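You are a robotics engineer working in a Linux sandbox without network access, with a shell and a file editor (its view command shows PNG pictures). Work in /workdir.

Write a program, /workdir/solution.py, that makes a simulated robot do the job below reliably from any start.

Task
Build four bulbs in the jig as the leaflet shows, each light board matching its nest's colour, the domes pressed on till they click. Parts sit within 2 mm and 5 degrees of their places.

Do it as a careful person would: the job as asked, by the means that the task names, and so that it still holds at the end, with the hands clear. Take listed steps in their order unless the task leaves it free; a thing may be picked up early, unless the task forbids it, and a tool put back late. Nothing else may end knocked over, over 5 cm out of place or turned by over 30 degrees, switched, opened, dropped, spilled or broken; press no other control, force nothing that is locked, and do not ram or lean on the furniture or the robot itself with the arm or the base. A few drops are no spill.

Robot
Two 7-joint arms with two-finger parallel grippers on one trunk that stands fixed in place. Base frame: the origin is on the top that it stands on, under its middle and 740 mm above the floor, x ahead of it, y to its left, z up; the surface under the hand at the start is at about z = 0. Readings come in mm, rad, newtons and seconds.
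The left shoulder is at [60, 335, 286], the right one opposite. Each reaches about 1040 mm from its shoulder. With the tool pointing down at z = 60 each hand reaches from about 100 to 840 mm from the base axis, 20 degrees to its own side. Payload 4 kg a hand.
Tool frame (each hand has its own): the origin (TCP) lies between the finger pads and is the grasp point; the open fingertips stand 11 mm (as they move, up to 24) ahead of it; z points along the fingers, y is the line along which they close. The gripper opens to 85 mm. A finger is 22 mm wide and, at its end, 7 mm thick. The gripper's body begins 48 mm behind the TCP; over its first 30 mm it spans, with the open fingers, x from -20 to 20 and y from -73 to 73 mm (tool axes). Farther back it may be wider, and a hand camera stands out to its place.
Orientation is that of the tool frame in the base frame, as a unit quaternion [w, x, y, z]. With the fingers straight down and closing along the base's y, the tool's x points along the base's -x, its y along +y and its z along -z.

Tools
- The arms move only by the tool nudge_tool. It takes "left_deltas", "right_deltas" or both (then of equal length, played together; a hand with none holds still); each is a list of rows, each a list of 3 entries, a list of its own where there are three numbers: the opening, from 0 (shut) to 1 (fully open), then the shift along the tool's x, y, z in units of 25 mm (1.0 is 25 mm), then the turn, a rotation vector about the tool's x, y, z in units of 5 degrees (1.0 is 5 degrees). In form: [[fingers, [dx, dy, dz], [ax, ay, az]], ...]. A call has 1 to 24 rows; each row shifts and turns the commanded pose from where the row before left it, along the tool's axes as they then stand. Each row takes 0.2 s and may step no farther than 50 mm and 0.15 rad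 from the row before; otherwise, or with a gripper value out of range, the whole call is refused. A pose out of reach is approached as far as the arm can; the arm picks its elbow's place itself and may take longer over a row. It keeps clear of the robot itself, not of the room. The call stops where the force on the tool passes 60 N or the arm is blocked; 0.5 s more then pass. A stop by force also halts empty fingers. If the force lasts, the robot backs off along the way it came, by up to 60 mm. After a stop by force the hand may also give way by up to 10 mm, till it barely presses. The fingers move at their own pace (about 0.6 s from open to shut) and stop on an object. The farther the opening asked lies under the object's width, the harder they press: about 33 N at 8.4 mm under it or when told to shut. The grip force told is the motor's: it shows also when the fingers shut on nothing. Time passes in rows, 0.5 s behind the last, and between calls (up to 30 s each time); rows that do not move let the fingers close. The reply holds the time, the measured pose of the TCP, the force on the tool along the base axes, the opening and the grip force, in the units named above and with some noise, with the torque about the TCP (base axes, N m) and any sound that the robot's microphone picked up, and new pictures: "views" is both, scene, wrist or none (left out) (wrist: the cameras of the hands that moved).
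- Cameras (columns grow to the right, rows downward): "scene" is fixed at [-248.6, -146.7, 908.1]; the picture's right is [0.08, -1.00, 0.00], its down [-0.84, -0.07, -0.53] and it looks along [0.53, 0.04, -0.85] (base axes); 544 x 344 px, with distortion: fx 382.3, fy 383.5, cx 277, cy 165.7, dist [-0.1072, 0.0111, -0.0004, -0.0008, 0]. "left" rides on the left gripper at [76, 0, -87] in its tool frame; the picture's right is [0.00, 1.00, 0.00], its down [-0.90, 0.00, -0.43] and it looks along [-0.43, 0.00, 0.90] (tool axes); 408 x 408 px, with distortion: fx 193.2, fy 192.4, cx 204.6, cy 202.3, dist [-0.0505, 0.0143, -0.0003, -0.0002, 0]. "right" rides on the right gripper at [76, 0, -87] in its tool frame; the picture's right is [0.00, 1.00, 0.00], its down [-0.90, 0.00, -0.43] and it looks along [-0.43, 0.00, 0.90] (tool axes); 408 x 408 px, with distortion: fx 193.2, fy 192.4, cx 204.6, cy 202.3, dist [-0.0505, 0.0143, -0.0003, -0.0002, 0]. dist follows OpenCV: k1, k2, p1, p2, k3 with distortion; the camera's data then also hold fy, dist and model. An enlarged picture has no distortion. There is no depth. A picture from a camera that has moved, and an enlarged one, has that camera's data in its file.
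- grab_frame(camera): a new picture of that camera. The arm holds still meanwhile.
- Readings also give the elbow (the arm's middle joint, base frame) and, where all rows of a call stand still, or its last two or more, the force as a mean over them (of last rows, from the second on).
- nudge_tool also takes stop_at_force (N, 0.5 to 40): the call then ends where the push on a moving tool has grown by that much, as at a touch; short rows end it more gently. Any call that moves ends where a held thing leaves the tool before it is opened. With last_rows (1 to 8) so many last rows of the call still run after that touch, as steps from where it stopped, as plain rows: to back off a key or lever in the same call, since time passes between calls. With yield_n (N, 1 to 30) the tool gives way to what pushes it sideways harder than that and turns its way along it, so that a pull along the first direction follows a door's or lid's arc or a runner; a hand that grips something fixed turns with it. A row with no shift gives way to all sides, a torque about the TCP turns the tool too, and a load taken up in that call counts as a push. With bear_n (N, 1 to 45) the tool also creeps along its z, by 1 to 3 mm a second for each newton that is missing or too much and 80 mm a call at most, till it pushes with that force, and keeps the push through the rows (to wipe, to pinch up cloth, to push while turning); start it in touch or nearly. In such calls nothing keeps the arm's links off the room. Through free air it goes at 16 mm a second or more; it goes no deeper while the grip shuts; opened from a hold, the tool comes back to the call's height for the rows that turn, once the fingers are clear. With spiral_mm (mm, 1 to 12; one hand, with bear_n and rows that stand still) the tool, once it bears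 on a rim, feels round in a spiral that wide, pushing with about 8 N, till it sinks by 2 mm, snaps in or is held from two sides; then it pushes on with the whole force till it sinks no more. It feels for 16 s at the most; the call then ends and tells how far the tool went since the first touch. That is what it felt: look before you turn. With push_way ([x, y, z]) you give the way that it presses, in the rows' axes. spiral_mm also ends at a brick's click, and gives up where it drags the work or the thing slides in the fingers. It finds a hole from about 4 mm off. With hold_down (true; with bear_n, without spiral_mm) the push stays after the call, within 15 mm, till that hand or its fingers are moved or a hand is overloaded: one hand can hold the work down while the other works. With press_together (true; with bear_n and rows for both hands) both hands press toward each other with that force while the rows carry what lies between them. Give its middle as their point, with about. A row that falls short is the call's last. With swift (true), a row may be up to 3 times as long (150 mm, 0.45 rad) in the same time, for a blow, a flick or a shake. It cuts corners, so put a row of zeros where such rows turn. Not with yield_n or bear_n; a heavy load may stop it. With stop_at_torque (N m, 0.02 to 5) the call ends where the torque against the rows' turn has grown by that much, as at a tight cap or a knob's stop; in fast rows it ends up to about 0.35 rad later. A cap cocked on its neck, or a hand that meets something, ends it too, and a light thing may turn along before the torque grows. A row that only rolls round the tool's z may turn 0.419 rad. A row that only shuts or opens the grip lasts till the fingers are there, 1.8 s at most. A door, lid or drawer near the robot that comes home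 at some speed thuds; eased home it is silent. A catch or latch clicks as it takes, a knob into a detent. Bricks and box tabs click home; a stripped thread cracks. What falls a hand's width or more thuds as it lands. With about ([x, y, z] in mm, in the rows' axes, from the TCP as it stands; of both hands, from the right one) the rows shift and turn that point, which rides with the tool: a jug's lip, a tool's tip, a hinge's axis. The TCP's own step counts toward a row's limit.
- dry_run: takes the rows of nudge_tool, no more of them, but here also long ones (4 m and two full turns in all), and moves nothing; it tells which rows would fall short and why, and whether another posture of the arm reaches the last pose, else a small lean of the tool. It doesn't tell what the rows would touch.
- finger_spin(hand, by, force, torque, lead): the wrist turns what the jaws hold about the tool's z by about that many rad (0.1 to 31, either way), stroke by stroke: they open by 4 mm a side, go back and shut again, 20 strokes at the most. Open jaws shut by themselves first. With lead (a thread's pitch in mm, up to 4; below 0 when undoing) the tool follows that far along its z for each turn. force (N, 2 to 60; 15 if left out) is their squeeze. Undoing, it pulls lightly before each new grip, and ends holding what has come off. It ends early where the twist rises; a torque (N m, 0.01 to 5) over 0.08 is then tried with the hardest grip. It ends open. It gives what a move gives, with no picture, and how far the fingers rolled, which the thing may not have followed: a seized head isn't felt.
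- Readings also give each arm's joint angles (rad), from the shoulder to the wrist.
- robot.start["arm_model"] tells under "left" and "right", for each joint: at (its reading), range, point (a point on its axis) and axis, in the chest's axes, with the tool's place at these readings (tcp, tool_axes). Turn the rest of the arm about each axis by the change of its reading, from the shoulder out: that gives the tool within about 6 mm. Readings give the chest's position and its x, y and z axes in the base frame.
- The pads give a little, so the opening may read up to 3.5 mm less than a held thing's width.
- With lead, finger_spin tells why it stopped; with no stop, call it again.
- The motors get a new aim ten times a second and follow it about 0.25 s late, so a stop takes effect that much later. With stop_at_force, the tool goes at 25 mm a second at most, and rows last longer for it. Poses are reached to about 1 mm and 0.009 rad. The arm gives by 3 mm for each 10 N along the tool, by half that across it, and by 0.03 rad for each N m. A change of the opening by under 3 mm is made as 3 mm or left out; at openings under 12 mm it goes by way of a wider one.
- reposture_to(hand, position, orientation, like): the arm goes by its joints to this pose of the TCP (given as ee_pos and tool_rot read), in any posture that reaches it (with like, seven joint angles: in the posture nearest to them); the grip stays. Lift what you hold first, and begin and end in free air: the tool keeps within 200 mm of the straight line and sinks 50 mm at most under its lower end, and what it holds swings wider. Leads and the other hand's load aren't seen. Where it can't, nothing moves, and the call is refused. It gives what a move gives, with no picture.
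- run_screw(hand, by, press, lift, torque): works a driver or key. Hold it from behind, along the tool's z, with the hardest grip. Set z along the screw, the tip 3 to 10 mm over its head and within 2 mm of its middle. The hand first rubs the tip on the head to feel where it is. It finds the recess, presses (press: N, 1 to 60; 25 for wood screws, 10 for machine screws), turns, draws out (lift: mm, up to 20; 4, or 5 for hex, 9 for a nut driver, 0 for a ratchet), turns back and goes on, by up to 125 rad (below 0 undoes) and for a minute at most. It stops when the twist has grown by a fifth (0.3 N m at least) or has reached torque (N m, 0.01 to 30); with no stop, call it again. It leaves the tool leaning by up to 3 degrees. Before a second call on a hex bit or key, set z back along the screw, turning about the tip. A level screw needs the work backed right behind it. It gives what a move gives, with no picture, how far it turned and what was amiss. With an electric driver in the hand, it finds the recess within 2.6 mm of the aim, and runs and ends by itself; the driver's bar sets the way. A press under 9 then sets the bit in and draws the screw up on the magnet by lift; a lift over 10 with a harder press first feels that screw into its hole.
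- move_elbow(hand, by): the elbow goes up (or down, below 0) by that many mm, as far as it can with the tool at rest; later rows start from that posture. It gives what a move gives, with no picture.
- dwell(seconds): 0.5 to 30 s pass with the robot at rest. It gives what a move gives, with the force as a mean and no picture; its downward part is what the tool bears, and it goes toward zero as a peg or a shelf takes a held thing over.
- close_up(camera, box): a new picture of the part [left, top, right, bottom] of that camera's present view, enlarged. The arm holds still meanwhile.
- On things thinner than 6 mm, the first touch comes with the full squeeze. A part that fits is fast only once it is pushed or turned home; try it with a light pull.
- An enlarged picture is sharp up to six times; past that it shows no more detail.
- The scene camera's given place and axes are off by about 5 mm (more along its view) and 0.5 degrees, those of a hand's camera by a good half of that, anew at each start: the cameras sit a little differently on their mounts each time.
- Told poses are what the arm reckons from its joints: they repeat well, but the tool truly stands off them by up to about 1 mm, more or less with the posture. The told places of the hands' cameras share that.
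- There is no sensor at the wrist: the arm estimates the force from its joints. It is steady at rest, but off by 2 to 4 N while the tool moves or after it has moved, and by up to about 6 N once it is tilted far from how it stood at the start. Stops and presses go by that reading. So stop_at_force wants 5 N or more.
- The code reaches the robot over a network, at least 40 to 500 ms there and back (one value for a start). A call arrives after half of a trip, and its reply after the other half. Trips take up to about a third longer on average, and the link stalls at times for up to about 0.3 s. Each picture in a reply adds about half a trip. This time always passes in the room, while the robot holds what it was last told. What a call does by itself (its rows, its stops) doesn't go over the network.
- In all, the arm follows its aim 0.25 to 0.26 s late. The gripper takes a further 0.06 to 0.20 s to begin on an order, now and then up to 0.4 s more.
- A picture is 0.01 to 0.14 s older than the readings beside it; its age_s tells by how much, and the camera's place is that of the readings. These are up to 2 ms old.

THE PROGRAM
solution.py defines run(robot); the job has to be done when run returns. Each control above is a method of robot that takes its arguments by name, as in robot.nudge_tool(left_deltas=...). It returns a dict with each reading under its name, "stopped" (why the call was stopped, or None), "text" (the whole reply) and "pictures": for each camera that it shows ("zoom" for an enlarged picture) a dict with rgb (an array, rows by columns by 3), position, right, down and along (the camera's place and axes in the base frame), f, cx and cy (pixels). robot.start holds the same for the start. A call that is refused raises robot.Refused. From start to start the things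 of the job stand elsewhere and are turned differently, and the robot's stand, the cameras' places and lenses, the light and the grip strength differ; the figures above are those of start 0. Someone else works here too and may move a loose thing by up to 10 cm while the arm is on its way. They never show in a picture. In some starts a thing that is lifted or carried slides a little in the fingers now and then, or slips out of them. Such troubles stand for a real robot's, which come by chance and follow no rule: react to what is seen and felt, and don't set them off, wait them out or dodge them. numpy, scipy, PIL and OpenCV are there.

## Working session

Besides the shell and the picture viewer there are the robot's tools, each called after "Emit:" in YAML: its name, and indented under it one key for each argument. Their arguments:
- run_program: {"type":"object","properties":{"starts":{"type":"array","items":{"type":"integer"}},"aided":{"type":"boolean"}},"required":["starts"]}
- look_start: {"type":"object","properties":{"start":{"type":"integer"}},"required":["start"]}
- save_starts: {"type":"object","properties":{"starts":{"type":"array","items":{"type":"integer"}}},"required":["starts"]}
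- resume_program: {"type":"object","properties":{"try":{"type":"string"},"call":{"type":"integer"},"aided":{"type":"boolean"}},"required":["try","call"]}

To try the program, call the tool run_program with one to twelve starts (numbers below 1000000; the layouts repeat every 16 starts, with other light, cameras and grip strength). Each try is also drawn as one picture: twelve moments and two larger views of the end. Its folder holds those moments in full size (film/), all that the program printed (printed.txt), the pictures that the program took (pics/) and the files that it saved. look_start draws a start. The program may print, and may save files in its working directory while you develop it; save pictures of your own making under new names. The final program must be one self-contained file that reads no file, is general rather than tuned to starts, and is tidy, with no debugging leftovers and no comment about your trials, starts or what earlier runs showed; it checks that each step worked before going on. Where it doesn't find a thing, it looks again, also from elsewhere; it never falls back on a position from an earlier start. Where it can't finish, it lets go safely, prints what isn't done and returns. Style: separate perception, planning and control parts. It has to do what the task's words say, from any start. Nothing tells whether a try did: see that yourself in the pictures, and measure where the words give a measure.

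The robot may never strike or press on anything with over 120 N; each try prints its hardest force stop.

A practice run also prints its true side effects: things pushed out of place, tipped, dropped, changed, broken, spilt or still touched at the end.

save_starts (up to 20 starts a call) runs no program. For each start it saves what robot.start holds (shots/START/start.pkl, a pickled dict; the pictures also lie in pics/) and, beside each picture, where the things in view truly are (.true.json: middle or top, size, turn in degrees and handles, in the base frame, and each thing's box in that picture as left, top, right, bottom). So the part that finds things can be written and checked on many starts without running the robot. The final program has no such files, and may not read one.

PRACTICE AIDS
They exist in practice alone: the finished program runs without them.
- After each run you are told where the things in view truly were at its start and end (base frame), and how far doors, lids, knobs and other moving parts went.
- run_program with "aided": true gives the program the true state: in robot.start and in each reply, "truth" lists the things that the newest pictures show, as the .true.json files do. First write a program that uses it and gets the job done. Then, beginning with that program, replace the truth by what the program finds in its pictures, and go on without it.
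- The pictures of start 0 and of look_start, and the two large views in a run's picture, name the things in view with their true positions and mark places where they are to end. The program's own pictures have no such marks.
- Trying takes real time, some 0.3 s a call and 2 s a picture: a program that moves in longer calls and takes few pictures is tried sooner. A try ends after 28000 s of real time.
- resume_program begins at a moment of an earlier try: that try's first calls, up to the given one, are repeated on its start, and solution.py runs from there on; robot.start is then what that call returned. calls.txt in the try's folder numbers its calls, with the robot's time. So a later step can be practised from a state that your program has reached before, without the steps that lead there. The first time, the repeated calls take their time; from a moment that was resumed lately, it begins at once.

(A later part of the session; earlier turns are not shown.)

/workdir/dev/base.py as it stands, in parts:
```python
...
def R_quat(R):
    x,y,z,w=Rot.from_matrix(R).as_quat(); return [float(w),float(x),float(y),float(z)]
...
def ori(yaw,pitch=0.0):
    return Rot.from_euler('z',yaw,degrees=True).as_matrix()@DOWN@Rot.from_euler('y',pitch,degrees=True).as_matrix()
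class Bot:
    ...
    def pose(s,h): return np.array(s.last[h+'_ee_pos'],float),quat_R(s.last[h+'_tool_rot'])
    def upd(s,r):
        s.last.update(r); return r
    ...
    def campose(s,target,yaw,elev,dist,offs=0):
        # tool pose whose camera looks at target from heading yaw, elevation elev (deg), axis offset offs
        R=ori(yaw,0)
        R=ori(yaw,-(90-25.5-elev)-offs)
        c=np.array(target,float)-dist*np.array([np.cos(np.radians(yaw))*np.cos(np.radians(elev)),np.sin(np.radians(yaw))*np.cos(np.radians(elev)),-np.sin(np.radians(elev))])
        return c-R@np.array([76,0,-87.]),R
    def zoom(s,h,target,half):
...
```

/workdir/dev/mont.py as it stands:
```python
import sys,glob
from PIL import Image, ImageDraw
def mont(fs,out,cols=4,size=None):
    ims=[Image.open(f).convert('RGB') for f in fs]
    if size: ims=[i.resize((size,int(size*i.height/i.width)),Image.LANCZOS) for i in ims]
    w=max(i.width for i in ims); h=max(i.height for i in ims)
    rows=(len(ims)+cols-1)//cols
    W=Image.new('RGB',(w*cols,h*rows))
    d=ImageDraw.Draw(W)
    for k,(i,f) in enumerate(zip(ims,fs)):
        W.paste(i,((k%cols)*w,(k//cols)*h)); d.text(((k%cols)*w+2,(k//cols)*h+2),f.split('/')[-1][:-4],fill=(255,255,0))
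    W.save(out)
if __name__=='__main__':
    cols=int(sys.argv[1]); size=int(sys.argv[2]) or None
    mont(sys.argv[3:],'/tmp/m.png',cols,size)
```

View /workdir/runs/004_start0/film.png

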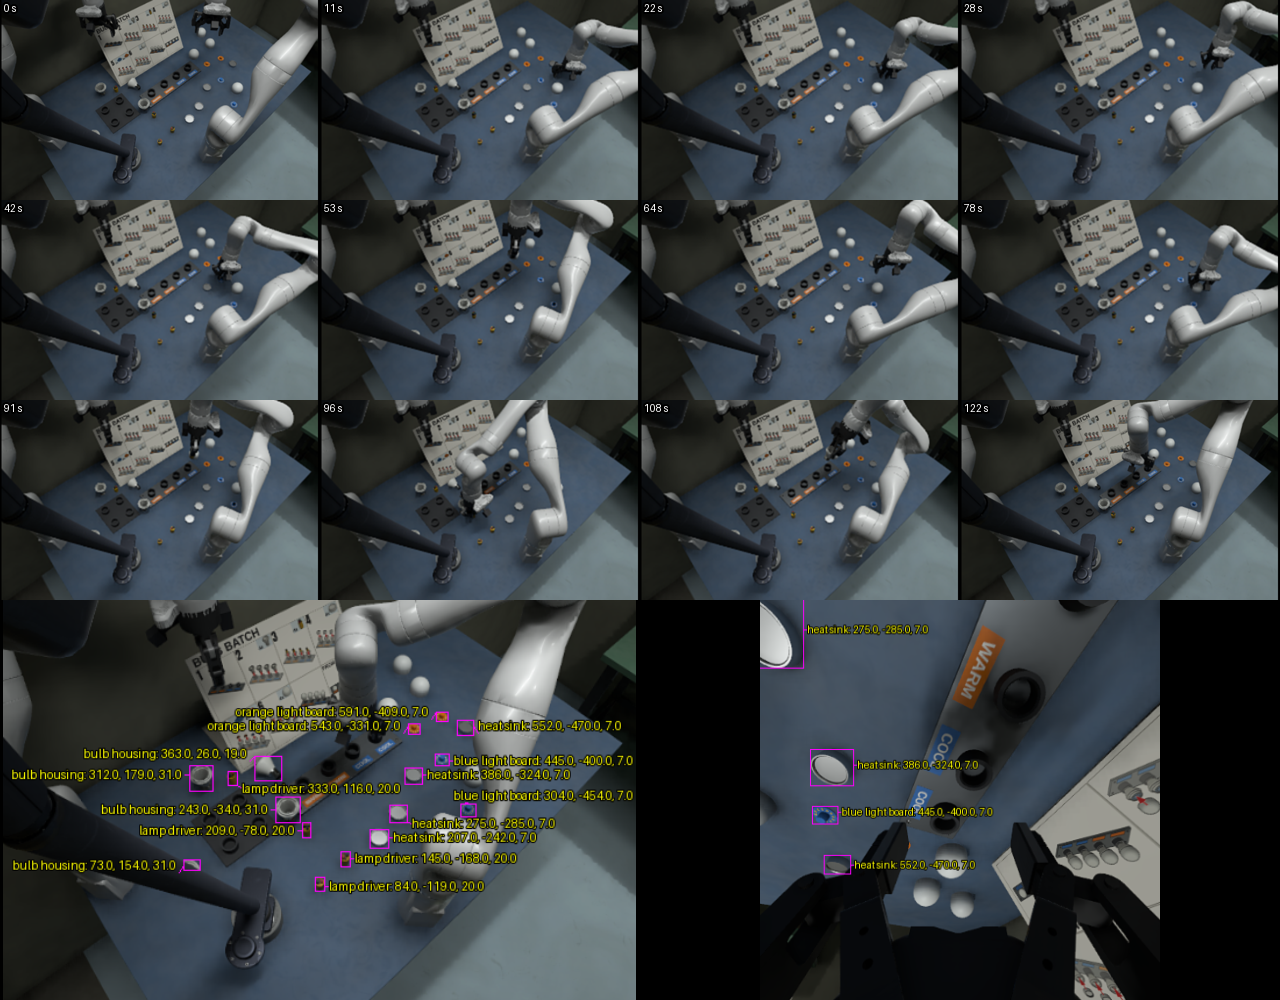

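```bash
cd /workdir
cat > dev/kin.py <<'EOF'
import numpy as np,pickle,re,sys
from scipy.spatial.transform import Rotation as Rot
sys.path.insert(0,'dev')
from base import *
d=pickle.load(open('shots/0/start.pkl','rb'))
def fk(h,q,d=d):
    m=d['arm_model'][h]; R=np.eye(3); t=np.array(d['chest position'],float); P=[];A=[]
    for i in range(7):
        a=np.array(m['axis'][i]); a/=np.linalg.norm(a); p=np.array(m['point'][i])
        P.append(R@p+t); A.append(R@a)
        Ri=Rot.from_rotvec(a*(q[i]-m['at'][i])).as_matrix()
        t=t+R@(p-Ri@p); R=R@Ri
    return R@m['tcp']+t, R@np.array(m['tool_axes']).T, np.array(P),np.array(A)
def track(h,q,p1,R1,w=np.ones(7),n=30):
    p0,R0,_,_=fk(h,q); rv=Rot.from_matrix(R0.T@R1).as_rotvec(); q=np.array(q,float)
    for k in range(1,n+1):
        pt=p0+(p1-p0)*k/n; Rt=R0@Rot.from_rotvec(rv*k/n).as_matrix()
        for it in range(2):
            p,R,P,A=fk(h,q)
            J=np.vstack([np.cross(A,p-P).T/1000,A.T])
            e=np.r_[(pt-p)/1000,Rot.from_matrix(Rt@R.T).as_rotvec()]
            q=q+w*(np.linalg.pinv(J*w)@e)
    return q
if __name__=='__main__':
    for run in ['003','004']:
        Q=[d['right_joint angles']]
        for l in open(f'runs/{run}_start0/printed.txt'):
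            if l.startswith('right to'): Q.append(eval(re.search(r'q (\[.*?\])',l).group(1)))
        for a,b in list(zip(Q,Q[1:]))[:22]:
            p,R,P,A=fk('right',b)
            q=track('right',a,p,R)
            print(np.round(p),np.round(q-b,2),np.round(np.array(b)-a,2))
    for s in range(0,16,3):
        e=pickle.load(open(f'shots/{s}/start.pkl','rb'))
        print(s,e['left_ee_pos'],e['right_ee_pos'],e['left_joint angles'],e['right_joint angles'],e['arm_model']['left']['point'][0],e['chest position'])
EOF
python3 dev/kin.py
```

```text
[ 400. -300.  250.] [ 0.  0. -0.  0.  0.  0. -0.] [-0.19 -0.04 -0.09  0.28 -0.01 -0.17 -0.06]
[ 423. -399.  116.] [-0.    0.   -0.01 -0.    0.    0.   -0.  ] [-0.08  0.25  0.26  0.13  0.31 -0.22  0.07]
[ 469. -400.  116.] [-0.    0.01 -0.01 -0.    0.01  0.01 -0.01] [ 0.33  0.2   0.18 -0.55 -0.18  0.49  0.22]
[ 366. -325.  118.] [ 0.   -0.01  0.01  0.   -0.01 -0.01  0.01] [-0.19 -0.32 -0.21  0.75  0.15 -0.61 -0.49]
[ 414. -325.  117.] [-0.    0.   -0.01 -0.    0.    0.   -0.  ] [ 0.23  0.26  0.16 -0.53 -0.22  0.48  0.29]
[236. -52. 142.] [-0.  0. -0. -0.  0.  0. -0.] [ 0.74 -0.18 -0.28  0.42  0.22 -0.31 -0.05]
[252.  -8. 141.] [-0.    0.   -0.01 -0.    0.    0.   -0.  ] [ 0.34  0.19  0.22 -0.51 -0.17  0.45  0.2 ]
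[203. -99. 132.] [-0.   -0.    0.    0.   -0.   -0.01  0.  ] [-0.41 -0.26 -0.28  0.7   0.17 -0.56 -0.3 ]
[219. -55. 129.] [-0.    0.   -0.01 -0.    0.    0.   -0.  ] [ 0.35  0.22  0.25 -0.49 -0.2   0.44  0.2 ]
[ 471. -519.  100.] [-0.  0. -0. -0.  0.  0. -0.] [-0.38  0.35  0.2   0.17  0.39 -0.27  0.31]
[ 470. -517.   31.] [ 0.   -0.01  0.01  0.   -0.01 -0.01  0.  ] [ 0.03  0.11  0.09  0.05  0.13 -0.1  -0.07]
[ 471. -521.   11.] [-0.    0.   -0.01 -0.    0.    0.01 -0.  ] [ 0.01  0.03  0.04  0.    0.04 -0.03 -0.03]
[ 469. -519.   23.] [-0.  0. -0. -0.  0.  0. -0.] [-0.01 -0.02 -0.02  0.01 -0.02  0.01  0.01]
[ 468. -519.   20.] [-0.  0. -0. -0.  0.  0. -0.] [ 0.    0.    0.01  0.    0.   -0.   -0.  ]
[ 470. -519.   30.] [-0.  0. -0. -0.  0.  0. -0.] [-0.   -0.02 -0.01 -0.01 -0.02  0.01  0.01]
[ 470. -520.   23.] [-0.  0. -0. -0.  0.  0. -0.] [ 0.    0.01  0.01  0.    0.01 -0.01 -0.01]
[ 470. -520.   30.] [-0.  0. -0. -0.  0.  0. -0.] [-0.   -0.01 -0.01 -0.01 -0.02  0.01  0.02]
[ 470. -520.   24.] [-0.  0. -0. -0.  0.  0. -0.] [ 0.    0.01  0.01  0.    0.01 -0.01 -0.  ]
[ 470. -520.   32.] [-0.  0. -0. -0.  0.  0. -0.] [-0.   -0.02 -0.01 -0.   -0.02  0.01 -0.  ]
[ 470. -519.   24.] [-0.  0. -0. -0.  0.  0. -0.] [ 0.    0.01  0.01  0.    0.01 -0.01  0.  ]
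[ 469. -521.  100.] [-0.    0.01 -0.01 -0.    0.01  0.01 -0.01] [-0.04 -0.12 -0.1  -0.05 -0.15  0.1   0.08]
[ 443. -400.  150.] [ 0. -0.  0.  0. -0. -0.  0.] [ 0.14 -0.16 -0.1   0.14 -0.13 -0.01 -0.25]
[ 441. -400.   28.] [ 0.   -0.01  0.01  0.   -0.   -0.01  0.  ] [ 0.11  0.18  0.23  0.12  0.29 -0.21 -0.2 ]
[ 398. -229.  249.] [-0.23 -0.41  0.41 -0.01 -0.22 -0.5   0.37] [ 0.47  0.26 -1.06 -0.17 -0.11  1.06  0.82]
[ 398. -228.  251.] [-0.09 -0.07  0.11 -0.   -0.03 -0.13  0.08] [-0.08  0.26 -0.32  0.08  0.05  0.    0.  ]
[ 443. -400.   30.] [ 0.11  0.42 -0.44  0.    0.19  0.58 -0.05] [-0.46 -0.14  0.96  0.09  0.31 -0.57 -0.98]
[ 442. -400.  150.] [ 0.  0. -0.  0.  0.  0. -0.] [-0.02 -0.2  -0.2  -0.11 -0.26  0.13  0.09]
[ 386. -325.  151.] [-0. -0.  0. -0. -0. -0.  0.] [ 0.11 -0.08 -0.03  0.19 -0.09 -0.09 -0.29]
[ 386. -325.   30.] [-0. -0.  0. -0. -0. -0.  0.] [ 0.06  0.21  0.26  0.11  0.31 -0.12 -0.13]
[ 399. -229.  249.] [-0.09 -0.13  0.14 -0.   -0.06 -0.18  0.12] [ 0.39 -0.05 -0.67 -0.37 -0.32  0.66  1.32]
[ 399. -229.  250.] [-0.07 -0.06  0.09 -0.   -0.03 -0.11  0.07] [-0.07  0.21 -0.27  0.07  0.04 -0.    0.  ]
0 [433.8, 152.3, 276.7] [462.2, -287.1, 292.8] [-0.049, 0.358, -0.679, 1.607, 0.234, 1.258, 2.471] [-0.737, 0.67, -1.485, 1.59, 0.67, 1.504, 2.361] [60.0, 330.0, -128.3] [0.1, 0.1, 285.8]
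3 [543.1, 20.5, 351.6] [464.4, -421.5, 272.5] [0.515, 0.682, -0.143, 0.742, 0.091, 1.723, 2.527] [0.553, 0.433, 1.134, 1.66, -0.407, 1.309, -2.487] [60.0, 330.0, -128.3] [0.0, -0.2, 285.7]
6 [455.5, 61.3, 273.5] [350.2, -297.9, 351.9] [0.374, 0.456, -0.344, 1.407, 0.154, 1.304, 2.416] [1.908, -0.553, 1.133, 1.784, 0.497, 1.607, 2.323] [60.0, 330.0, -128.3] [0.0, 0.2, 285.8]
9 [422.5, 180.7, 301.3] [425.9, -172.8, 299.8] [-0.152, 0.288, -0.709, 1.614, 0.192, 1.311, 2.557] [-0.185, 0.325, -0.796, 1.599, 0.237, 1.318, 2.499] [60.0, 330.0, -128.3] [-0.0, -0.1, 285.7]
12 [536.5, 84.9, 301.9] [496.5, -352.6, 275.9] [0.208, 0.616, -0.538, 1.098, 0.305, 1.503, 2.461] [0.688, 0.504, 1.159, 1.578, -0.469, 1.368, -2.621] [60.0, 330.0, -128.3] [-0.0, 0.0, 285.9]
15 [366.0, 86.8, 345.2] [373.9, -268.1, 354.7] [0.396, 0.209, -0.342, 1.513, 0.07, 1.431, 2.4] [2.077, -0.529, 1.265, 1.712, 0.503, 1.599, 2.3] [60.0, 330.0, -128.3] [0.1, -0.0, 285.5]
```

```bash
cd /workdir
cat dev/base.py > solution.py; cat >> solution.py <<'EOF'
def run(robot):
    b=Bot(robot)
    P=robot.start['pictures']['scene']
    def z(pt,half):
        d=np.array(pt,float)-P['position']; zz=d@P['along']; x,y=d@P['right']/zz,d@P['down']/zz
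        k=1+P['dist'][0]*(x*x+y*y)
        u,v=P['cx']+P['f']*x*k,P['cy']+P['f']*y*k; w=P['f']*half/zz
        box=[int(max(0,u-w*1.58)),int(max(0,v-w)),int(min(544,u+w*1.58)),int(min(344,v+w))]
        try: robot.close_up(camera='scene',box=box)
        except Exception as e: print(e,box)
    z([0,0,60],110)
    p,R=b.pose('right')
    z(p+[0,0,70],130)
    z([500,0,130],230)
    if abs(p[1]+421.5)<1:
        def show(tag,r): print(tag,r['clock'],r['right_ee_pos'],r['right_tool_rot'],r['right_joint angles'],r['right_force'],r['stopped'])
        r=b.upd(robot.reposture_to(hand='right',position=[450,-400,200],orientation=R_quat(ori(90)),like=[-0.15,0.6,0,1.6,0,0.9,1.3])); show('rep',r)
        for i in range(2): show('dwell',b.upd(robot.dwell(seconds=1)))
        r=b.upd(robot.reposture_to(hand='right',position=[300,-100,200],orientation=R_quat(ori(200)),like=[0.8,0.3,0,2,0,0.9,0.3])); show('rep',r)
        tg=np.array([300,-100,200.])
        for i in range(4):
            p,R=b.pose('right')
            rv=Rot.from_matrix(R.T@ori(200)).as_rotvec()
            show('corr',b.upd(robot.nudge_tool(right_deltas=[[1,(R.T@(tg-p)/25).tolist(),(np.degrees(rv)/5).tolist()]])))
        for i in range(8):
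            show('step',b.upd(robot.nudge_tool(right_deltas=[[1,(R.T@[0.3,0,0]/25).tolist(),[0,0,0]]])))
        for i in range(8):
            show('stepz',b.upd(robot.nudge_tool(right_deltas=[[1,(R.T@[0,0,-2]/25).tolist(),[0,0,0]]])))
        r=b.upd(robot.reposture_to(hand='right',position=[600,-600,150],orientation=R_quat(ori(20)),like=[-0.4,0.9,0,1.2,0,0.9,2.3])); show('rep',r)
        r=b.upd(robot.reposture_to(hand='right',position=[600,-600,150],orientation=R_quat(ori(270)),like=[-0.4,0.9,0,1.2,0,0.9,-2.3])); show('rep',r)
        print(r['text'])
EOF
```

```text
(no output)
```

Emit:
run_program:
  starts: [3,13,6]

```text
start 3: the program ran to its end; ended at 57 s after 29 calls; force stops 0; side effects: none; picture: runs/005_start3/film.png
truly, at the start (base frame, mm): bulb housing middle [314.0, 14.0, 31.0], turned 151.0 degrees; lamp driver middle [136.0, -94.0, 20.0], turned 119.0 degrees; heat sink middle [391.0, -331.0, 7.0], turned 141.0 degrees; orange light board middle [449.0, -109.0, 7.0], turned 155.0 degrees; bulb housing middle [105.0, 10.0, 31.0], turned -51.0 degrees; lamp driver middle [305.0, -203.0, 20.0], turned 164.0 degrees; heat sink middle [579.0, -268.0, 7.0], turned -26.0 degrees; orange light board middle [211.0, -276.0, 7.0], turned -73.0 degrees; bulb housing middle [225.0, -164.0, 31.0], turned 163.0 degrees; lamp driver middle [339.0, -247.0, 20.0], turned 170.0 degrees; heat sink middle [147.0, -231.0, 7.0], turned 165.0 degrees; blue light board middle [553.0, -351.0, 7.0], turned 148.0 degrees; bulb housing middle [32.0, 114.0, 31.0], turned -28.0 degrees; lamp driver middle [317.0, -140.0, 20.0], turned 78.0 degrees; heat sink middle [520.0, -300.0, 7.0], turned 57.0 degrees; blue light board middle [706.0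, -452.0, 7.0], turned 53.0 degrees
truly, at the end (base frame, mm): bulb housing middle [314.0, 14.0, 31.0], turned 151.0 degrees; lamp driver middle [136.0, -94.0, 20.0], turned 119.0 degrees; heat sink middle [391.0, -331.0, 7.0], turned 141.0 degrees; orange light board middle [449.0, -109.0, 7.0], turned 155.0 degrees; bulb housing middle [105.0, 10.0, 31.0], turned -51.0 degrees; lamp driver middle [305.0, -203.0, 20.0], turned 164.0 degrees; heat sink middle [579.0, -268.0, 7.0], turned -26.0 degrees; orange light board middle [211.0, -276.0, 7.0], turned -73.0 degrees; bulb housing middle [225.0, -164.0, 31.0], turned 163.0 degrees; lamp driver middle [339.0, -247.0, 20.0], turned 170.0 degrees; heat sink middle [147.0, -231.0, 7.0], turned 165.0 degrees; blue light board middle [553.0, -351.0, 7.0], turned 148.0 degrees; bulb housing middle [32.0, 114.0, 31.0], turned -28.0 degrees; lamp driver middle [317.0, -140.0, 20.0], turned 78.0 degrees; heat sink middle [520.0, -300.0, 7.0], turned 57.0 degrees; blue light board middle [706.0, -452.0, 7.0], turned 53.0 degrees
, 2.035, -0.147, 0.935, -0.236] [-0.5, -1.0, -2.3] None
step 28.9 [302.4, -100.0, 200.7] [0.0, 0.985, 0.173, 0.002] [1.272, 0.209, 0.613, 2.035, -0.147, 0.935, -0.236] [-0.4, -1.3, -2.1] None
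step 30.0 [302.4, -100.0, 200.7] [0.0, 0.985, 0.173, 0.002] [1.272, 0.209, 0.613, 2.035, -0.147, 0.935, -0.236] [-0.4, -1.0, -2.0] None
step 31.1 [303.2, -99.9, 200.6] [0.0, 0.985, 0.173, 0.002] [1.269, 0.211, 0.613, 2.033, -0.148, 0.937, -0.232] [0.5, -0.9, -0.4] None
stepz 32.2 [303.2, -100.2, 198.4] [0.001, 0.985, 0.173, 0.002] [1.267, 0.216, 0.611, 2.037, -0.152, 0.93, -0.229] [-0.7, -0.8, -0.5] None
stepz 33.5 [303.0, -99.9, 196.6] [0.001, 0.985, 0.173, 0.002] [1.265, 0.22, 0.609, 2.04, -0.154, 0.923, -0.225] [-0.7, -0.8, 0.8] None
stepz 34.8 [303.3, -99.7, 194.6] [0.001, 0.985, 0.173, 0.002] [1.262, 0.223, 0.609, 2.044, -0.157, 0.916, -0.222] [0.2, -1.0, -1.3] None
stepz 35.9 [303.3, -99.7, 192.1] [0.001, 0.985, 0.173, 0.002] [1.26, 0.229, 0.606, 2.047, -0.162, 0.909, -0.218] [-0.1, -0.7, -0.6] None
stepz 37.1 [303.4, -100.0, 190.1] [0.001, 0.985, 0.173, 0.002] [1.257, 0.232, 0.606, 2.051, -0.164, 0.902, -0.215] [1.1, 0.1, -0.9] None
stepz 38.2 [303.3, -99.9, 187.9] [0.001, 0.985, 0.173, 0.002] [1.255, 0.236, 0.604, 2.054, -0.168, 0.895, -0.213] [1.0, -1.1, -0.3] None
stepz 39.4 [303.2, -99.8, 185.9] [0.001, 0.985, 0.173, 0.002] [1.253, 0.239, 0.602, 2.059, -0.171, 0.888, -0.209] [0.4, -2.1, -0.4] None
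stepz 40.5 [303.3, -99.8, 183.9] [0.001, 0.985, 0.173, 0.002] [1.251, 0.243, 0.6, 2.063, -0.175, 0.881, -0.206] [0.7, -1.2, 0.3] None
rep 49.6 [599.6, -600.4, 149.7] [0.0, -0.172, 0.985, 0.001] [-0.007, 1.037, 1.155, 1.131, 2.227, -1.475, 1.335] [0.4, -1.3, -1.1] None
rep 56.3 [600.1, -599.9, 149.6] [-0.001, 0.707, 0.708, 0.0] [-0.017, 1.021, 1.108, 1.126, 2.267, -1.456, -0.6] [0.9, -1.0, -0.1] None
clock: 56.3
left_ee_pos: [543.1, 20.5, 351.6]
left_tool_rot: [0.0, 0.0, 1.0, 0.0]
left_force: [-0.1, 0.0, 0.0]
left_moment: [-0.01, -0.04, 0.0]
left_width: 85.1
left_grip_force: 0.0
left_joint angles: [0.515, 0.682, -0.143, 0.742, 0.093, 1.723, 2.527]
left_elbow: [293.1, 203.9, 613.0]
right_ee_pos: [600.1, -599.9, 149.6]
right_tool_rot: [-0.001, 0.707, 0.708, 0.0]
right_force: [0.9, -1.0, -0.1]
right_moment: [0.27, 0.17, 0.08]
right_width: 85.1
right_grip_force: 0.1
right_joint angles: [-0.017, 1.021, 1.108, 1.126, 2.267, -1.456, -0.6]
right_elbow: [420.7, -345.1, 501.1]
chest position: [0.0, -0.2, 285.7]
chest axes: [[1.0, 0.0, 0.0], [0.0, 1.0, 0.0], [0.0, 0.0, 1.0]]

start 13: the program ran to its end; ended at 1 s after 3 calls; force stops 0; side effects: none; picture: runs/005_start13/film.png
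truly, at the start (base frame, mm): bulb housing middle [215.0, -305.0, 31.0], turned 127.0 degrees; lamp driver middle [105.0, 109.0, 20.0], turned 23.0 degrees; heat sink middle [386.0, -45.0, 7.0], turned 66.0 degrees; orange light board middle [750.0, -295.0, 7.0], turned 55.0 degrees; bulb housing middle [264.0, 6.0, 37.0], turned -12.0 degrees; lamp driver middle [392.0, 175.0, 20.0], turned -96.0 degrees; heat sink middle [534.0, -183.0, 7.0], turned -61.0 degrees; orange light board middle [670.0, -292.0, 7.0], turned -49.0 degrees; bulb housing middle [269.0, 104.0, 37.0], turned 134.0 degrees; lamp driver middle [303.0, -184.0, 20.0], turned -141.0 degrees; heat sink middle [569.0, -323.0, 7.0], turned -7.0 degrees; blue light board middle [369.0, -219.0, 7.0], turned 66.0 degrees; bulb housing middle [147.0, -169.0, 31.0], turned -51.0 degrees; lamp driver middle [218.0, -133.0, 20.0], turned -109.0 degrees; heat sink middle [327.0, -306.0, 7.0], turned -51.0 degrees; blue light board middle [687.0, -373.0, 7.0], turned 92.0 degrees
truly, at the end (base frame, mm): bulb housing middle [215.0, -305.0, 31.0], turned 127.0 degrees; lamp driver middle [105.0, 109.0, 20.0], turned 23.0 degrees; heat sink middle [386.0, -45.0, 7.0], turned 66.0 degrees; orange light board middle [750.0, -295.0, 7.0], turned 55.0 degrees; bulb housing middle [264.0, 6.0, 37.0], turned -12.0 degrees; lamp driver middle [392.0, 175.0, 20.0], turned -96.0 degrees; heat sink middle [534.0, -183.0, 7.0], turned -61.0 degrees; orange light board middle [670.0, -292.0, 7.0], turned -49.0 degrees; bulb housing middle [269.0, 104.0, 37.0], turned 134.0 degrees; lamp driver middle [303.0, -184.0, 20.0], turned -141.0 degrees; heat sink middle [569.0, -323.0, 7.0], turned -7.0 degrees; blue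 light board middle [369.0, -219.0, 7.0], turned 66.0 degrees; bulb housing middle [147.0, -169.0, 31.0], turned -51.0 degrees; lamp driver middle [218.0, -133.0, 20.0], turned -109.0 degrees; heat sink middle [327.0, -306.0, 7.0], turned -51.0 degrees; blue light board middle [687.0, -373.0, 7.0], turned 92.0 degrees

start 6: the program ran to its end; ended at 0 s after 3 calls; force stops 0; side effects: none; picture: runs/005_start6/film.png
truly, at the start (base frame, mm): bulb housing middle [228.0, -158.0, 31.0], turned 143.0 degrees; lamp driver middle [152.0, -15.0, 20.0], turned 37.0 degrees; heat sink middle [482.0, -139.0, 7.0], turned -79.0 degrees; orange light board middle [758.0, -327.0, 7.0], turned 148.0 degrees; bulb housing middle [322.0, 20.0, 18.0], turned 150.0 degrees; lamp driver middle [248.0, -49.0, 20.0], turned -102.0 degrees; heat sink middle [290.0, -228.0, 7.0], turned 50.0 degrees; orange light board middle [535.0, -187.0, 7.0], turned 46.0 degrees; bulb housing middle [80.0, 151.0, 31.0], turned 144.0 degrees; lamp driver middle [391.0, 206.0, 20.0], turned 71.0 degrees; heat sink middle [276.0, -416.0, 7.0], turned -26.0 degrees; blue light board middle [702.0, -248.0, 7.0], turned -138.0 degrees; bulb housing middle [385.0, -222.0, 31.0], turned 19.0 degrees; lamp driver middle [439.0, -267.0, 20.0], turned 34.0 degrees; heat sink middle [448.0, -365.0, 7.0], turned -115.0 degrees; blue light board middle [619.0, -476.0, 7.0], turned -172.0 degrees
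truly, at the end (base frame, mm): bulb housing middle [228.0, -158.0, 31.0], turned 143.0 degrees; lamp driver middle [152.0, -15.0, 20.0], turned 37.0 degrees; heat sink middle [482.0, -139.0, 7.0], turned -79.0 degrees; orange light board middle [758.0, -327.0, 7.0], turned 148.0 degrees; bulb housing middle [322.0, 20.0, 18.0], turned 150.0 degrees; lamp driver middle [248.0, -49.0, 20.0], turned -102.0 degrees; heat sink middle [290.0, -228.0, 7.0], turned 50.0 degrees; orange light board middle [535.0, -187.0, 7.0], turned 46.0 degrees; bulb housing middle [80.0, 151.0, 31.0], turned 144.0 degrees; lamp driver middle [391.0, 206.0, 20.0], turned 71.0 degrees; heat sink middle [276.0, -416.0, 7.0], turned -26.0 degrees; blue light board middle [702.0, -248.0, 7.0], turned -138.0 degrees; bulb housing middle [385.0, -222.0, 31.0], turned 19.0 degrees; lamp driver middle [439.0, -267.0, 20.0], turned 34.0 degrees; heat sink middle [448.0, -365.0, 7.0], turned -115.0 degrees; blue light board middle [619.0, -476.0, 7.0], turned -172.0 degrees
```

```bash
cd /workdir; ls runs; cat runs/*_start3/printed.txt | head -26; python3 dev/mont.py 3 0 runs/*_start{3,13,6}/pics/*zoom.png
```

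```text
002_start0
003_start0
004_start0
005_start13
005_start3
005_start6
rep 9.2 [449.9, -400.1, 199.7] [0.0, 0.707, -0.707, -0.001] [0.714, 1.0, 1.792, 1.866, -0.963, 1.593, -0.347] [0.8, -1.6, -2.0] None
dwell 11.1 [449.9, -400.1, 199.8] [0.0, 0.707, -0.707, -0.001] [0.714, 1.0, 1.792, 1.866, -0.963, 1.593, -0.347] [0.9, -1.8, -1.9] None
dwell 13.1 [449.9, -400.1, 199.8] [0.0, 0.707, -0.707, -0.001] [0.714, 1.0, 1.792, 1.866, -0.963, 1.593, -0.347] [1.0, -1.6, -2.1] None
rep 17.3 [300.1, -100.1, 199.8] [0.001, 0.985, 0.175, 0.002] [1.278, 0.208, 0.613, 2.04, -0.145, 0.932, -0.239] [0.2, -2.2, -1.6] None
corr 18.5 [300.1, -100.0, 199.7] [-0.001, 0.985, 0.173, -0.003] [1.269, 0.213, 0.613, 2.035, -0.155, 0.941, -0.227] [1.7, -1.5, -2.5] None
corr 19.7 [300.3, -100.1, 200.8] [0.0, 0.985, 0.174, 0.002] [1.278, 0.206, 0.613, 2.039, -0.145, 0.935, -0.241] [1.0, -1.7, 0.0] None
corr 20.9 [299.0, -100.1, 199.4] [0.0, 0.985, 0.173, -0.003] [1.271, 0.213, 0.611, 2.037, -0.155, 0.941, -0.232] [1.4, -0.3, -1.3] None
corr 22.0 [300.3, -100.0, 199.7] [0.001, 0.985, 0.173, 0.002] [1.276, 0.208, 0.613, 2.04, -0.147, 0.932, -0.239] [0.8, -0.5, -1.4] None
step 23.1 [300.3, -100.0, 199.6] [0.0, 0.985, 0.173, 0.002] [1.276, 0.208, 0.611, 2.04, -0.147, 0.932, -0.239] [0.8, -0.6, -1.4] None
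step 24.2 [301.5, -99.9, 200.6] [0.0, 0.985, 0.173, 0.002] [1.274, 0.208, 0.613, 2.037, -0.147, 0.935, -0.237] [0.7, -0.3, -0.8] None
step 25.4 [301.4, -99.9, 200.6] [0.0, 0.985, 0.173, 0.002] [1.274, 0.208, 0.613, 2.037, -0.145, 0.935, -0.239] [0.6, -0.3, -0.6] None
step 26.5 [301.4, -99.9, 200.6] [0.0, 0.985, 0.173, 0.002] [1.274, 0.208, 0.613, 2.037, -0.145, 0.935, -0.239] [0.5, -0.4, -0.6] None
step 27.8 [302.4, -100.0, 200.6] [0.001, 0.985, 0.173, 0.002] [1.271, 0.209, 0.613, 2.035, -0.147, 0.935, -0.236] [-0.5, -1.0, -2.3] None
step 28.9 [302.4, -100.0, 200.7] [0.0, 0.985, 0.173, 0.002] [1.272, 0.209, 0.613, 2.035, -0.147, 0.935, -0.236] [-0.4, -1.3, -2.1] None
step 30.0 [302.4, -100.0, 200.7] [0.0, 0.985, 0.173, 0.002] [1.272, 0.209, 0.613, 2.035, -0.147, 0.935, -0.236] [-0.4, -1.0, -2.0] None
step 31.1 [303.2, -99.9, 200.6] [0.0, 0.985, 0.173, 0.002] [1.269, 0.211, 0.613, 2.033, -0.148, 0.937, -0.232] [0.5, -0.9, -0.4] None
stepz 32.2 [303.2, -100.2, 198.4] [0.001, 0.985, 0.173, 0.002] [1.267, 0.216, 0.611, 2.037, -0.152, 0.93, -0.229] [-0.7, -0.8, -0.5] None
stepz 33.5 [303.0, -99.9, 196.6] [0.001, 0.985, 0.173, 0.002] [1.265, 0.22, 0.609, 2.04, -0.154, 0.923, -0.225] [-0.7, -0.8, 0.8] None
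stepz 34.8 [303.3, -99.7, 194.6] [0.001, 0.985, 0.173, 0.002] [1.262, 0.223, 0.609, 2.044, -0.157, 0.916, -0.222] [0.2, -1.0, -1.3] None
stepz 35.9 [303.3, -99.7, 192.1] [0.001, 0.985, 0.173, 0.002] [1.26, 0.229, 0.606, 2.047, -0.162, 0.909, -0.218] [-0.1, -0.7, -0.6] None
stepz 37.1 [303.4, -100.0, 190.1] [0.001, 0.985, 0.173, 0.002] [1.257, 0.232, 0.606, 2.051, -0.164, 0.902, -0.215] [1.1, 0.1, -0.9] None
stepz 38.2 [303.3, -99.9, 187.9] [0.001, 0.985, 0.173, 0.002] [1.255, 0.236, 0.604, 2.054, -0.168, 0.895, -0.213] [1.0, -1.1, -0.3] None
stepz 39.4 [303.2, -99.8, 185.9] [0.001, 0.985, 0.173, 0.002] [1.253, 0.239, 0.602, 2.059, -0.171, 0.888, -0.209] [0.4, -2.1, -0.4] None
stepz 40.5 [303.3, -99.8, 183.9] [0.001, 0.985, 0.173, 0.002] [1.251, 0.243, 0.6, 2.063, -0.175, 0.881, -0.206] [0.7, -1.2, 0.3] None
rep 49.6 [599.6, -600.4, 149.7] [0.0, -0.172, 0.985, 0.001] [-0.007, 1.037, 1.155, 1.131, 2.227, -1.475, 1.335] [0.4, -1.3, -1.1] None
rep 56.3 [600.1, -599.9, 149.6] [-0.001, 0.707, 0.708, 0.0] [-0.017, 1.021, 1.108, 1.126, 2.267, -1.456, -0.6] [0.9, -1.0, -0.1] None
```

View /tmp/m.png

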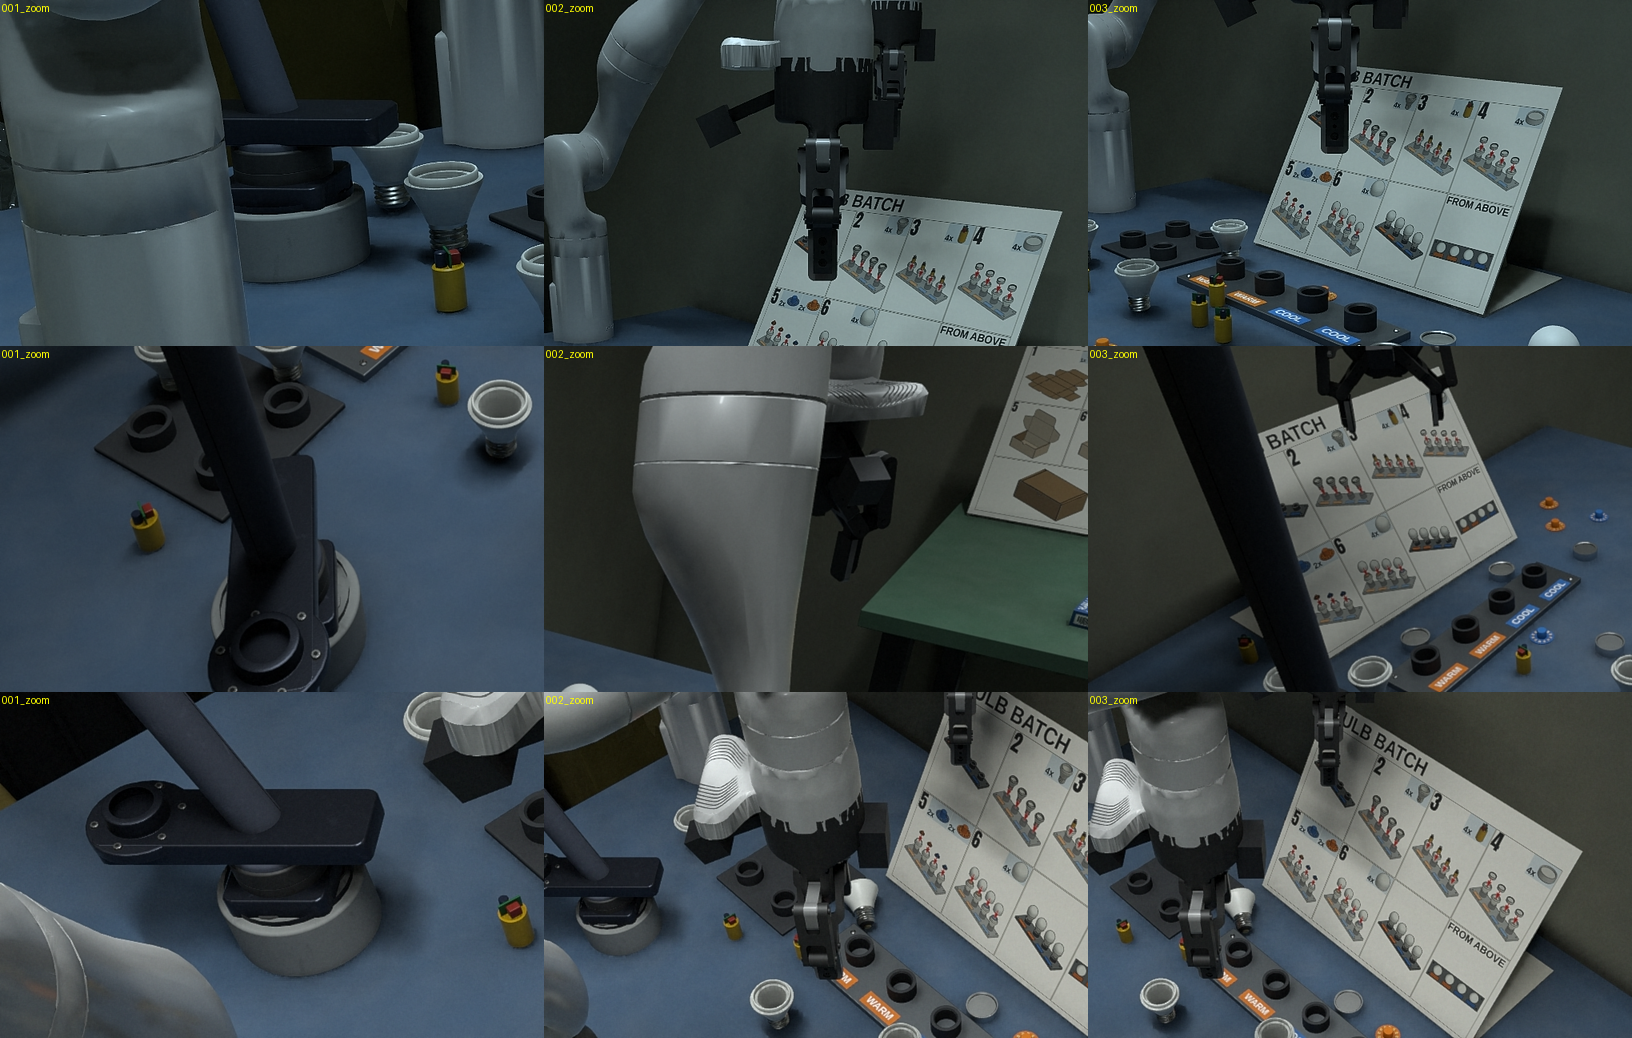

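```bash
cd /workdir
cat > dev/cam.py <<'EOF'
import numpy as np,json,cv2
def load(f):
    f=f.replace('.png','')
    c=json.load(open(f+'.json')); c={k:(np.array(v,float) if isinstance(v,list) else v) for k,v in c.items()}
    c['rgb']=cv2.imread(f+'.png')[:,:,::-1].copy(); return c
def ray(c,u,v):
    x,y=(u-c['cx'])/c['f'],(v-c['cy'])/c.get('fy',c['f'])
    if 'dist' in c:
        x,y=cv2.undistortPoints(np.array([[[x,y]]]),np.eye(3),c['dist'])[0,0]
    return x*c['right']+y*c['down']+c['along']
def onplane(c,u,v,ax,val):
    d=ray(c,u,v); return c['position']+d*(val-c['position'][ax])/d[ax]
def tri(obs):
    A=np.zeros((3,3));b=np.zeros(3)
    for c,u,v in obs:
        d=ray(c,u,v); d/=np.linalg.norm(d); M=np.eye(3)-np.outer(d,d); A+=M; b+=M@c['position']
    return np.linalg.solve(A,b)
EOF
python3 - <<'EOF'
import sys; sys.path.insert(0,'dev')
from cam import *
np.set_printoptions(precision=1,suppress=True)
L=lambda s,k: load(f'runs/005_start{s}/pics/00{k}_zoom')
c=L(3,2); tcp=np.array([464.4,-421.5,272.5]); print(c['position'])
for n,(u,v) in dict(camL=(696,124),camB=(709,148),camR=(740,132),camT=(726,106),whiteL=(720,40),whiteLb=(722,66),bodyL=(775,60),bodyR=(873,60),bodyLb=(778,120),bodyRb=(868,120),boxTR=(900,100),boxBR=(897,148),boxBL=(865,148),wristL=(773,5),wristR=(873,5),tip=(823,280),knL=(798,150),knR=(848,150)).items():
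    p=onplane(c,u-544,v,1,-421.5)-tcp; print(n,'tool x,z',round(-p[0],1),round(-p[2],1))
a,b,d=L(3,1),L(13,1),L(6,1)
print('hole centre',tri([(b,265,644-346),(d,133,802-692)]))
print('front corner R top',tri([(a,388,112),(b,312,458-346),(d,375,835-692)]))
print('front corner L top',tri([(a,390,101),(d,378,791-692)]))
print('base',onplane(d,297,975-692,2,0),onplane(a,300,281,2,0),onplane(a,370,250,1,0),onplane(a,368,195,1,0))
print('pole foot',onplane(d,255,820-692,1,0),onplane(a,270,105,1,0),onplane(a,240,2,1,0),onplane(a,210,2,1,0),onplane(a,267,2,1,0),onplane(d,160,2,1,0))
s=load('shots/14/pics/000_scene'); s2=load('shots/10/pics/000_scene')
print(s['position'],s2['position'])
print('pole top',onplane(s2,714-544,10,1,0),onplane(s2,735-544,90,1,0))
print('head',tri([(s,1280-1088,397-344),(s2,714-544,10)]))
# leaflet corners in start 3 and 6, 13
a=L(3,3);d=L(6,3);b=L(13,3)
for c,pts,oy in [(a,[(1255,243),(1484,314),(1562,279)],0),(d,[(1264,886),(1475,1037),(1553,971)],692),(b,[(1268,660),(1517,538),(1231,620)],346)]:
    P=[onplane(c,u-1088,v-oy,2,0) for u,v in pts]; print(P,np.linalg.norm(P[1]-P[0]),np.degrees(np.arctan2(*(P[1]-P[0])[1::-1])))
    if oy!=346:
        e=(P[1]-P[0])/np.linalg.norm(P[1]-P[0]); u,v=(1562,87) if oy==0 else (1582,850)
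        r=ray(c,u-1088,v-oy); t=((P[1]-c['position'])@e)/(r@e); top=c['position']+t*r
        n=np.array([-e[1],e[0],0]); print('top',top,(top-P[1])@n,'back',(P[2]-P[1])@n,(P[2]-P[1])@e)
EOF
```

```text
[  472.7 -1127.9   394.3]
camL tool x,z 92.2 -96.5
camB tool x,z 83.1 -78.7
camR tool x,z 58.9 -90.6
camT tool x,z 68.8 -109.7
whiteL tool x,z 71.5 -156.8
whiteLb tool x,z 70.8 -138.5
bodyL tool x,z 31.0 -142.8
bodyR tool x,z -42.4 -142.8
bodyLb tool x,z 29.6 -99.5
bodyRb tool x,z -39.1 -99.4
boxTR tool x,z -63.3 -114.1
boxBR tool x,z -61.7 -78.6
boxBL tool x,z -37.0 -78.6
wristL tool x,z 31.6 -181.1
wristR tool x,z -42.0 -181.2
tip tool x,z -4.1 24.7
knL tool x,z 14.7 -77.2
knR tool x,z -23.9 -77.1
hole centre [-79.4   1.6 117.6]
front corner R top [ 80.1 -19.3 104.7]
front corner L top [ 72.2  29.5 103.4]
base [  2.5 -45.4   0. ] [ 24.8 -46.7   0. ] [56.1  0.   5.4] [59.  0. 45.]
pole foot [ -0.8   0.  107. ] [  0.4   0.  108.4] [-10.6   0.  178.3] [-30.2   0.  178.3] [  7.1   0.  178.2] [-21.3   0.  216.4]
[-1013.6  -241.3  1294.2] [  526.  -1983.6  1463.6]
pole top [-115.8    0.   820.7] [-62.6   0.  401.6]
head [-108.1  -20.9  829.3]
[array([342.9, 103.3,   0. ]), array([ 645.6, -180.8,    0. ]), array([770.1, -60.3,   0. ])] 415.087539191474 -43.189412967247954
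top [748.3 -71.4 257.6] 150.10251258102213 back 173.07844219725072 8.399007149469647
[array([354.8,  94.4,   0. ]), array([ 657.9, -189.9,    0. ]), array([783.6, -75.9,   0. ])] 415.4704230700385 -43.16630082188491
top [763.2 -77.6 242.1] 153.9346757033742 back 169.0919047229177 13.750813536957459
[array([383.9, 151.4,   0. ]), array([ 642.9, -220.5,    0. ]), array([486.3, 215.7,   0. ])] 453.1895792900502 -55.151394821992945
```

```bash
cd /workdir
cat > dev/k2.py <<'EOF'
import numpy as np
from scipy.spatial.transform import Rotation
def wrap(a): return (a+np.pi)%(2*np.pi)-np.pi
class Kinematics:
    def __init__(self, model, chest):
        self.axes=np.array(model['axis'],float); self.axes/=np.linalg.norm(self.axes,axis=1,keepdims=True)
        self.points=np.array(model['point'],float)+chest
        self.at=np.array(model['at'],float); self.limit=np.array(model['range'],float)
        self.tcp=np.array(model['tcp'],float)+chest; self.tool=np.array(model['tool_axes'],float).T
        self.cross=[np.cross(np.eye(3),a) for a in self.axes]
    def forward(self,q):
        q=np.atleast_2d(q); n=len(q); rot=np.tile(np.eye(3),(n,1,1)); shift=np.zeros((n,3))
        points=np.empty((n,7,3)); axes=np.empty((n,7,3))
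        for i,(k,p) in enumerate(zip(self.cross,self.points)):
            points[:,i]=rot@p+shift; axes[:,i]=rot@self.axes[i]
            a=(q[:,i]-self.at[i])[:,None,None]
            rot=rot@(np.eye(3)+np.sin(a)*k+(1-np.cos(a))*(k@k))
            shift=points[:,i]-rot@p
        return rot@self.tcp+shift,rot@self.tool,points,axes
    def step(self,q,pos,rot,free):
        p,r,points,axes=self.forward(q)
        jac=np.concatenate([np.cross(axes,p[:,None]-points)/1000,axes],2)*free[:,None]
        err=np.concatenate([(pos-p)/1000,Rotation.from_matrix(rot@r.transpose(0,2,1)).as_rotvec()],1)
        dq=(jac@np.linalg.solve(jac.transpose(0,2,1)@jac+1e-5*np.eye(6),err[...,None]))[...,0]
        dq/=np.maximum(1,np.abs(dq).max(1,keepdims=True)/0.5)
        return q+dq,np.linalg.norm(err,axis=1)
    def solve(self,pos,rot,q3):
        pos=np.atleast_2d(pos).astype(float); n=len(pos); rot=np.broadcast_to(rot,(n,3,3))
        d=pos-310*rot[:,:,2]-self.points[0]; sense=self.axes[0,2]
        q=np.tile([0,.5,0,1.7,0,.94,0],(n,1)); q[:,0]=np.arctan2(d[:,1],d[:,0])*sense
        r=self.forward(q)[1]
        turn=np.arctan2(rot[:,1,1],rot[:,0,1])-np.arctan2(r[:,1,1],r[:,0,1])
        q[:,6]=turn*sense
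        for i in range(16):
            q[:,2]=q3*min(1,i/6)
            q,e=self.step(q,pos,rot,np.array([1,1,0,1,1,1,1.]))
        return wrap(q),e
EOF
cat dev/base.py dev/k2.py > solution.py; cat >> solution.py <<'EOF'
def run(robot):
    b=Bot(robot)
    K=Kinematics(robot.start['arm_model']['right'],np.array(robot.start['chest position']))
    def rep(p,R,q3=0.):
        q,e=K.solve(p,R,q3); t=b.last['clock']; q0=np.array(b.last['right_joint angles'])
        try: r=b.upd(robot.reposture_to(hand='right',position=[float(v) for v in p],orientation=R_quat(R),like=q[0].tolist()))
        except robot.Refused as ex: print('refused',ex,q); return
        print('want',np.round(q[0],2),e.round(4),'diff',np.round(r['right_joint angles']-q[0],2),'dt',round(r['clock']-t,1),'maxdq',np.abs(q[0]-q0).max().round(2),r['stopped'],np.round(r['right_ee_pos']-np.array(p),1))
        if r['stopped']: print('frac',np.round((r['right_joint angles']-q0)/(q[0]-q0),2),np.round(q[0]-q0,2))
    rep([450,-450,250],ori(90))
    for tg,half,yaw in [([552,-470,7],25,100),([390,-475,22],35,100),([304,-454,7],22,75),([591,-409,7],22,115)]:
        for el in (10,35):
            p,R=b.campose(tg,yaw,el,230)
            rep(p,R)
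            b.zoom('right',tg,half)
    rep([400,-250,250],ori(90))
    for tg,half,yaw in [([243,-34,31],42,140),([209,-81,20],28,150),([363,26,19],42,150),([400,-150,15],42,120)]:
        for el in (17,45):
            p,R=b.campose(tg,yaw,el,250)
            rep(p,R)
            b.zoom('right',tg,half)
    rep([400,-250,250],ori(90))
    rep([650,-250,150],ori(90))
    rep([550,50,150],ori(120),0.4)
EOF
```

```text
(no output)
```

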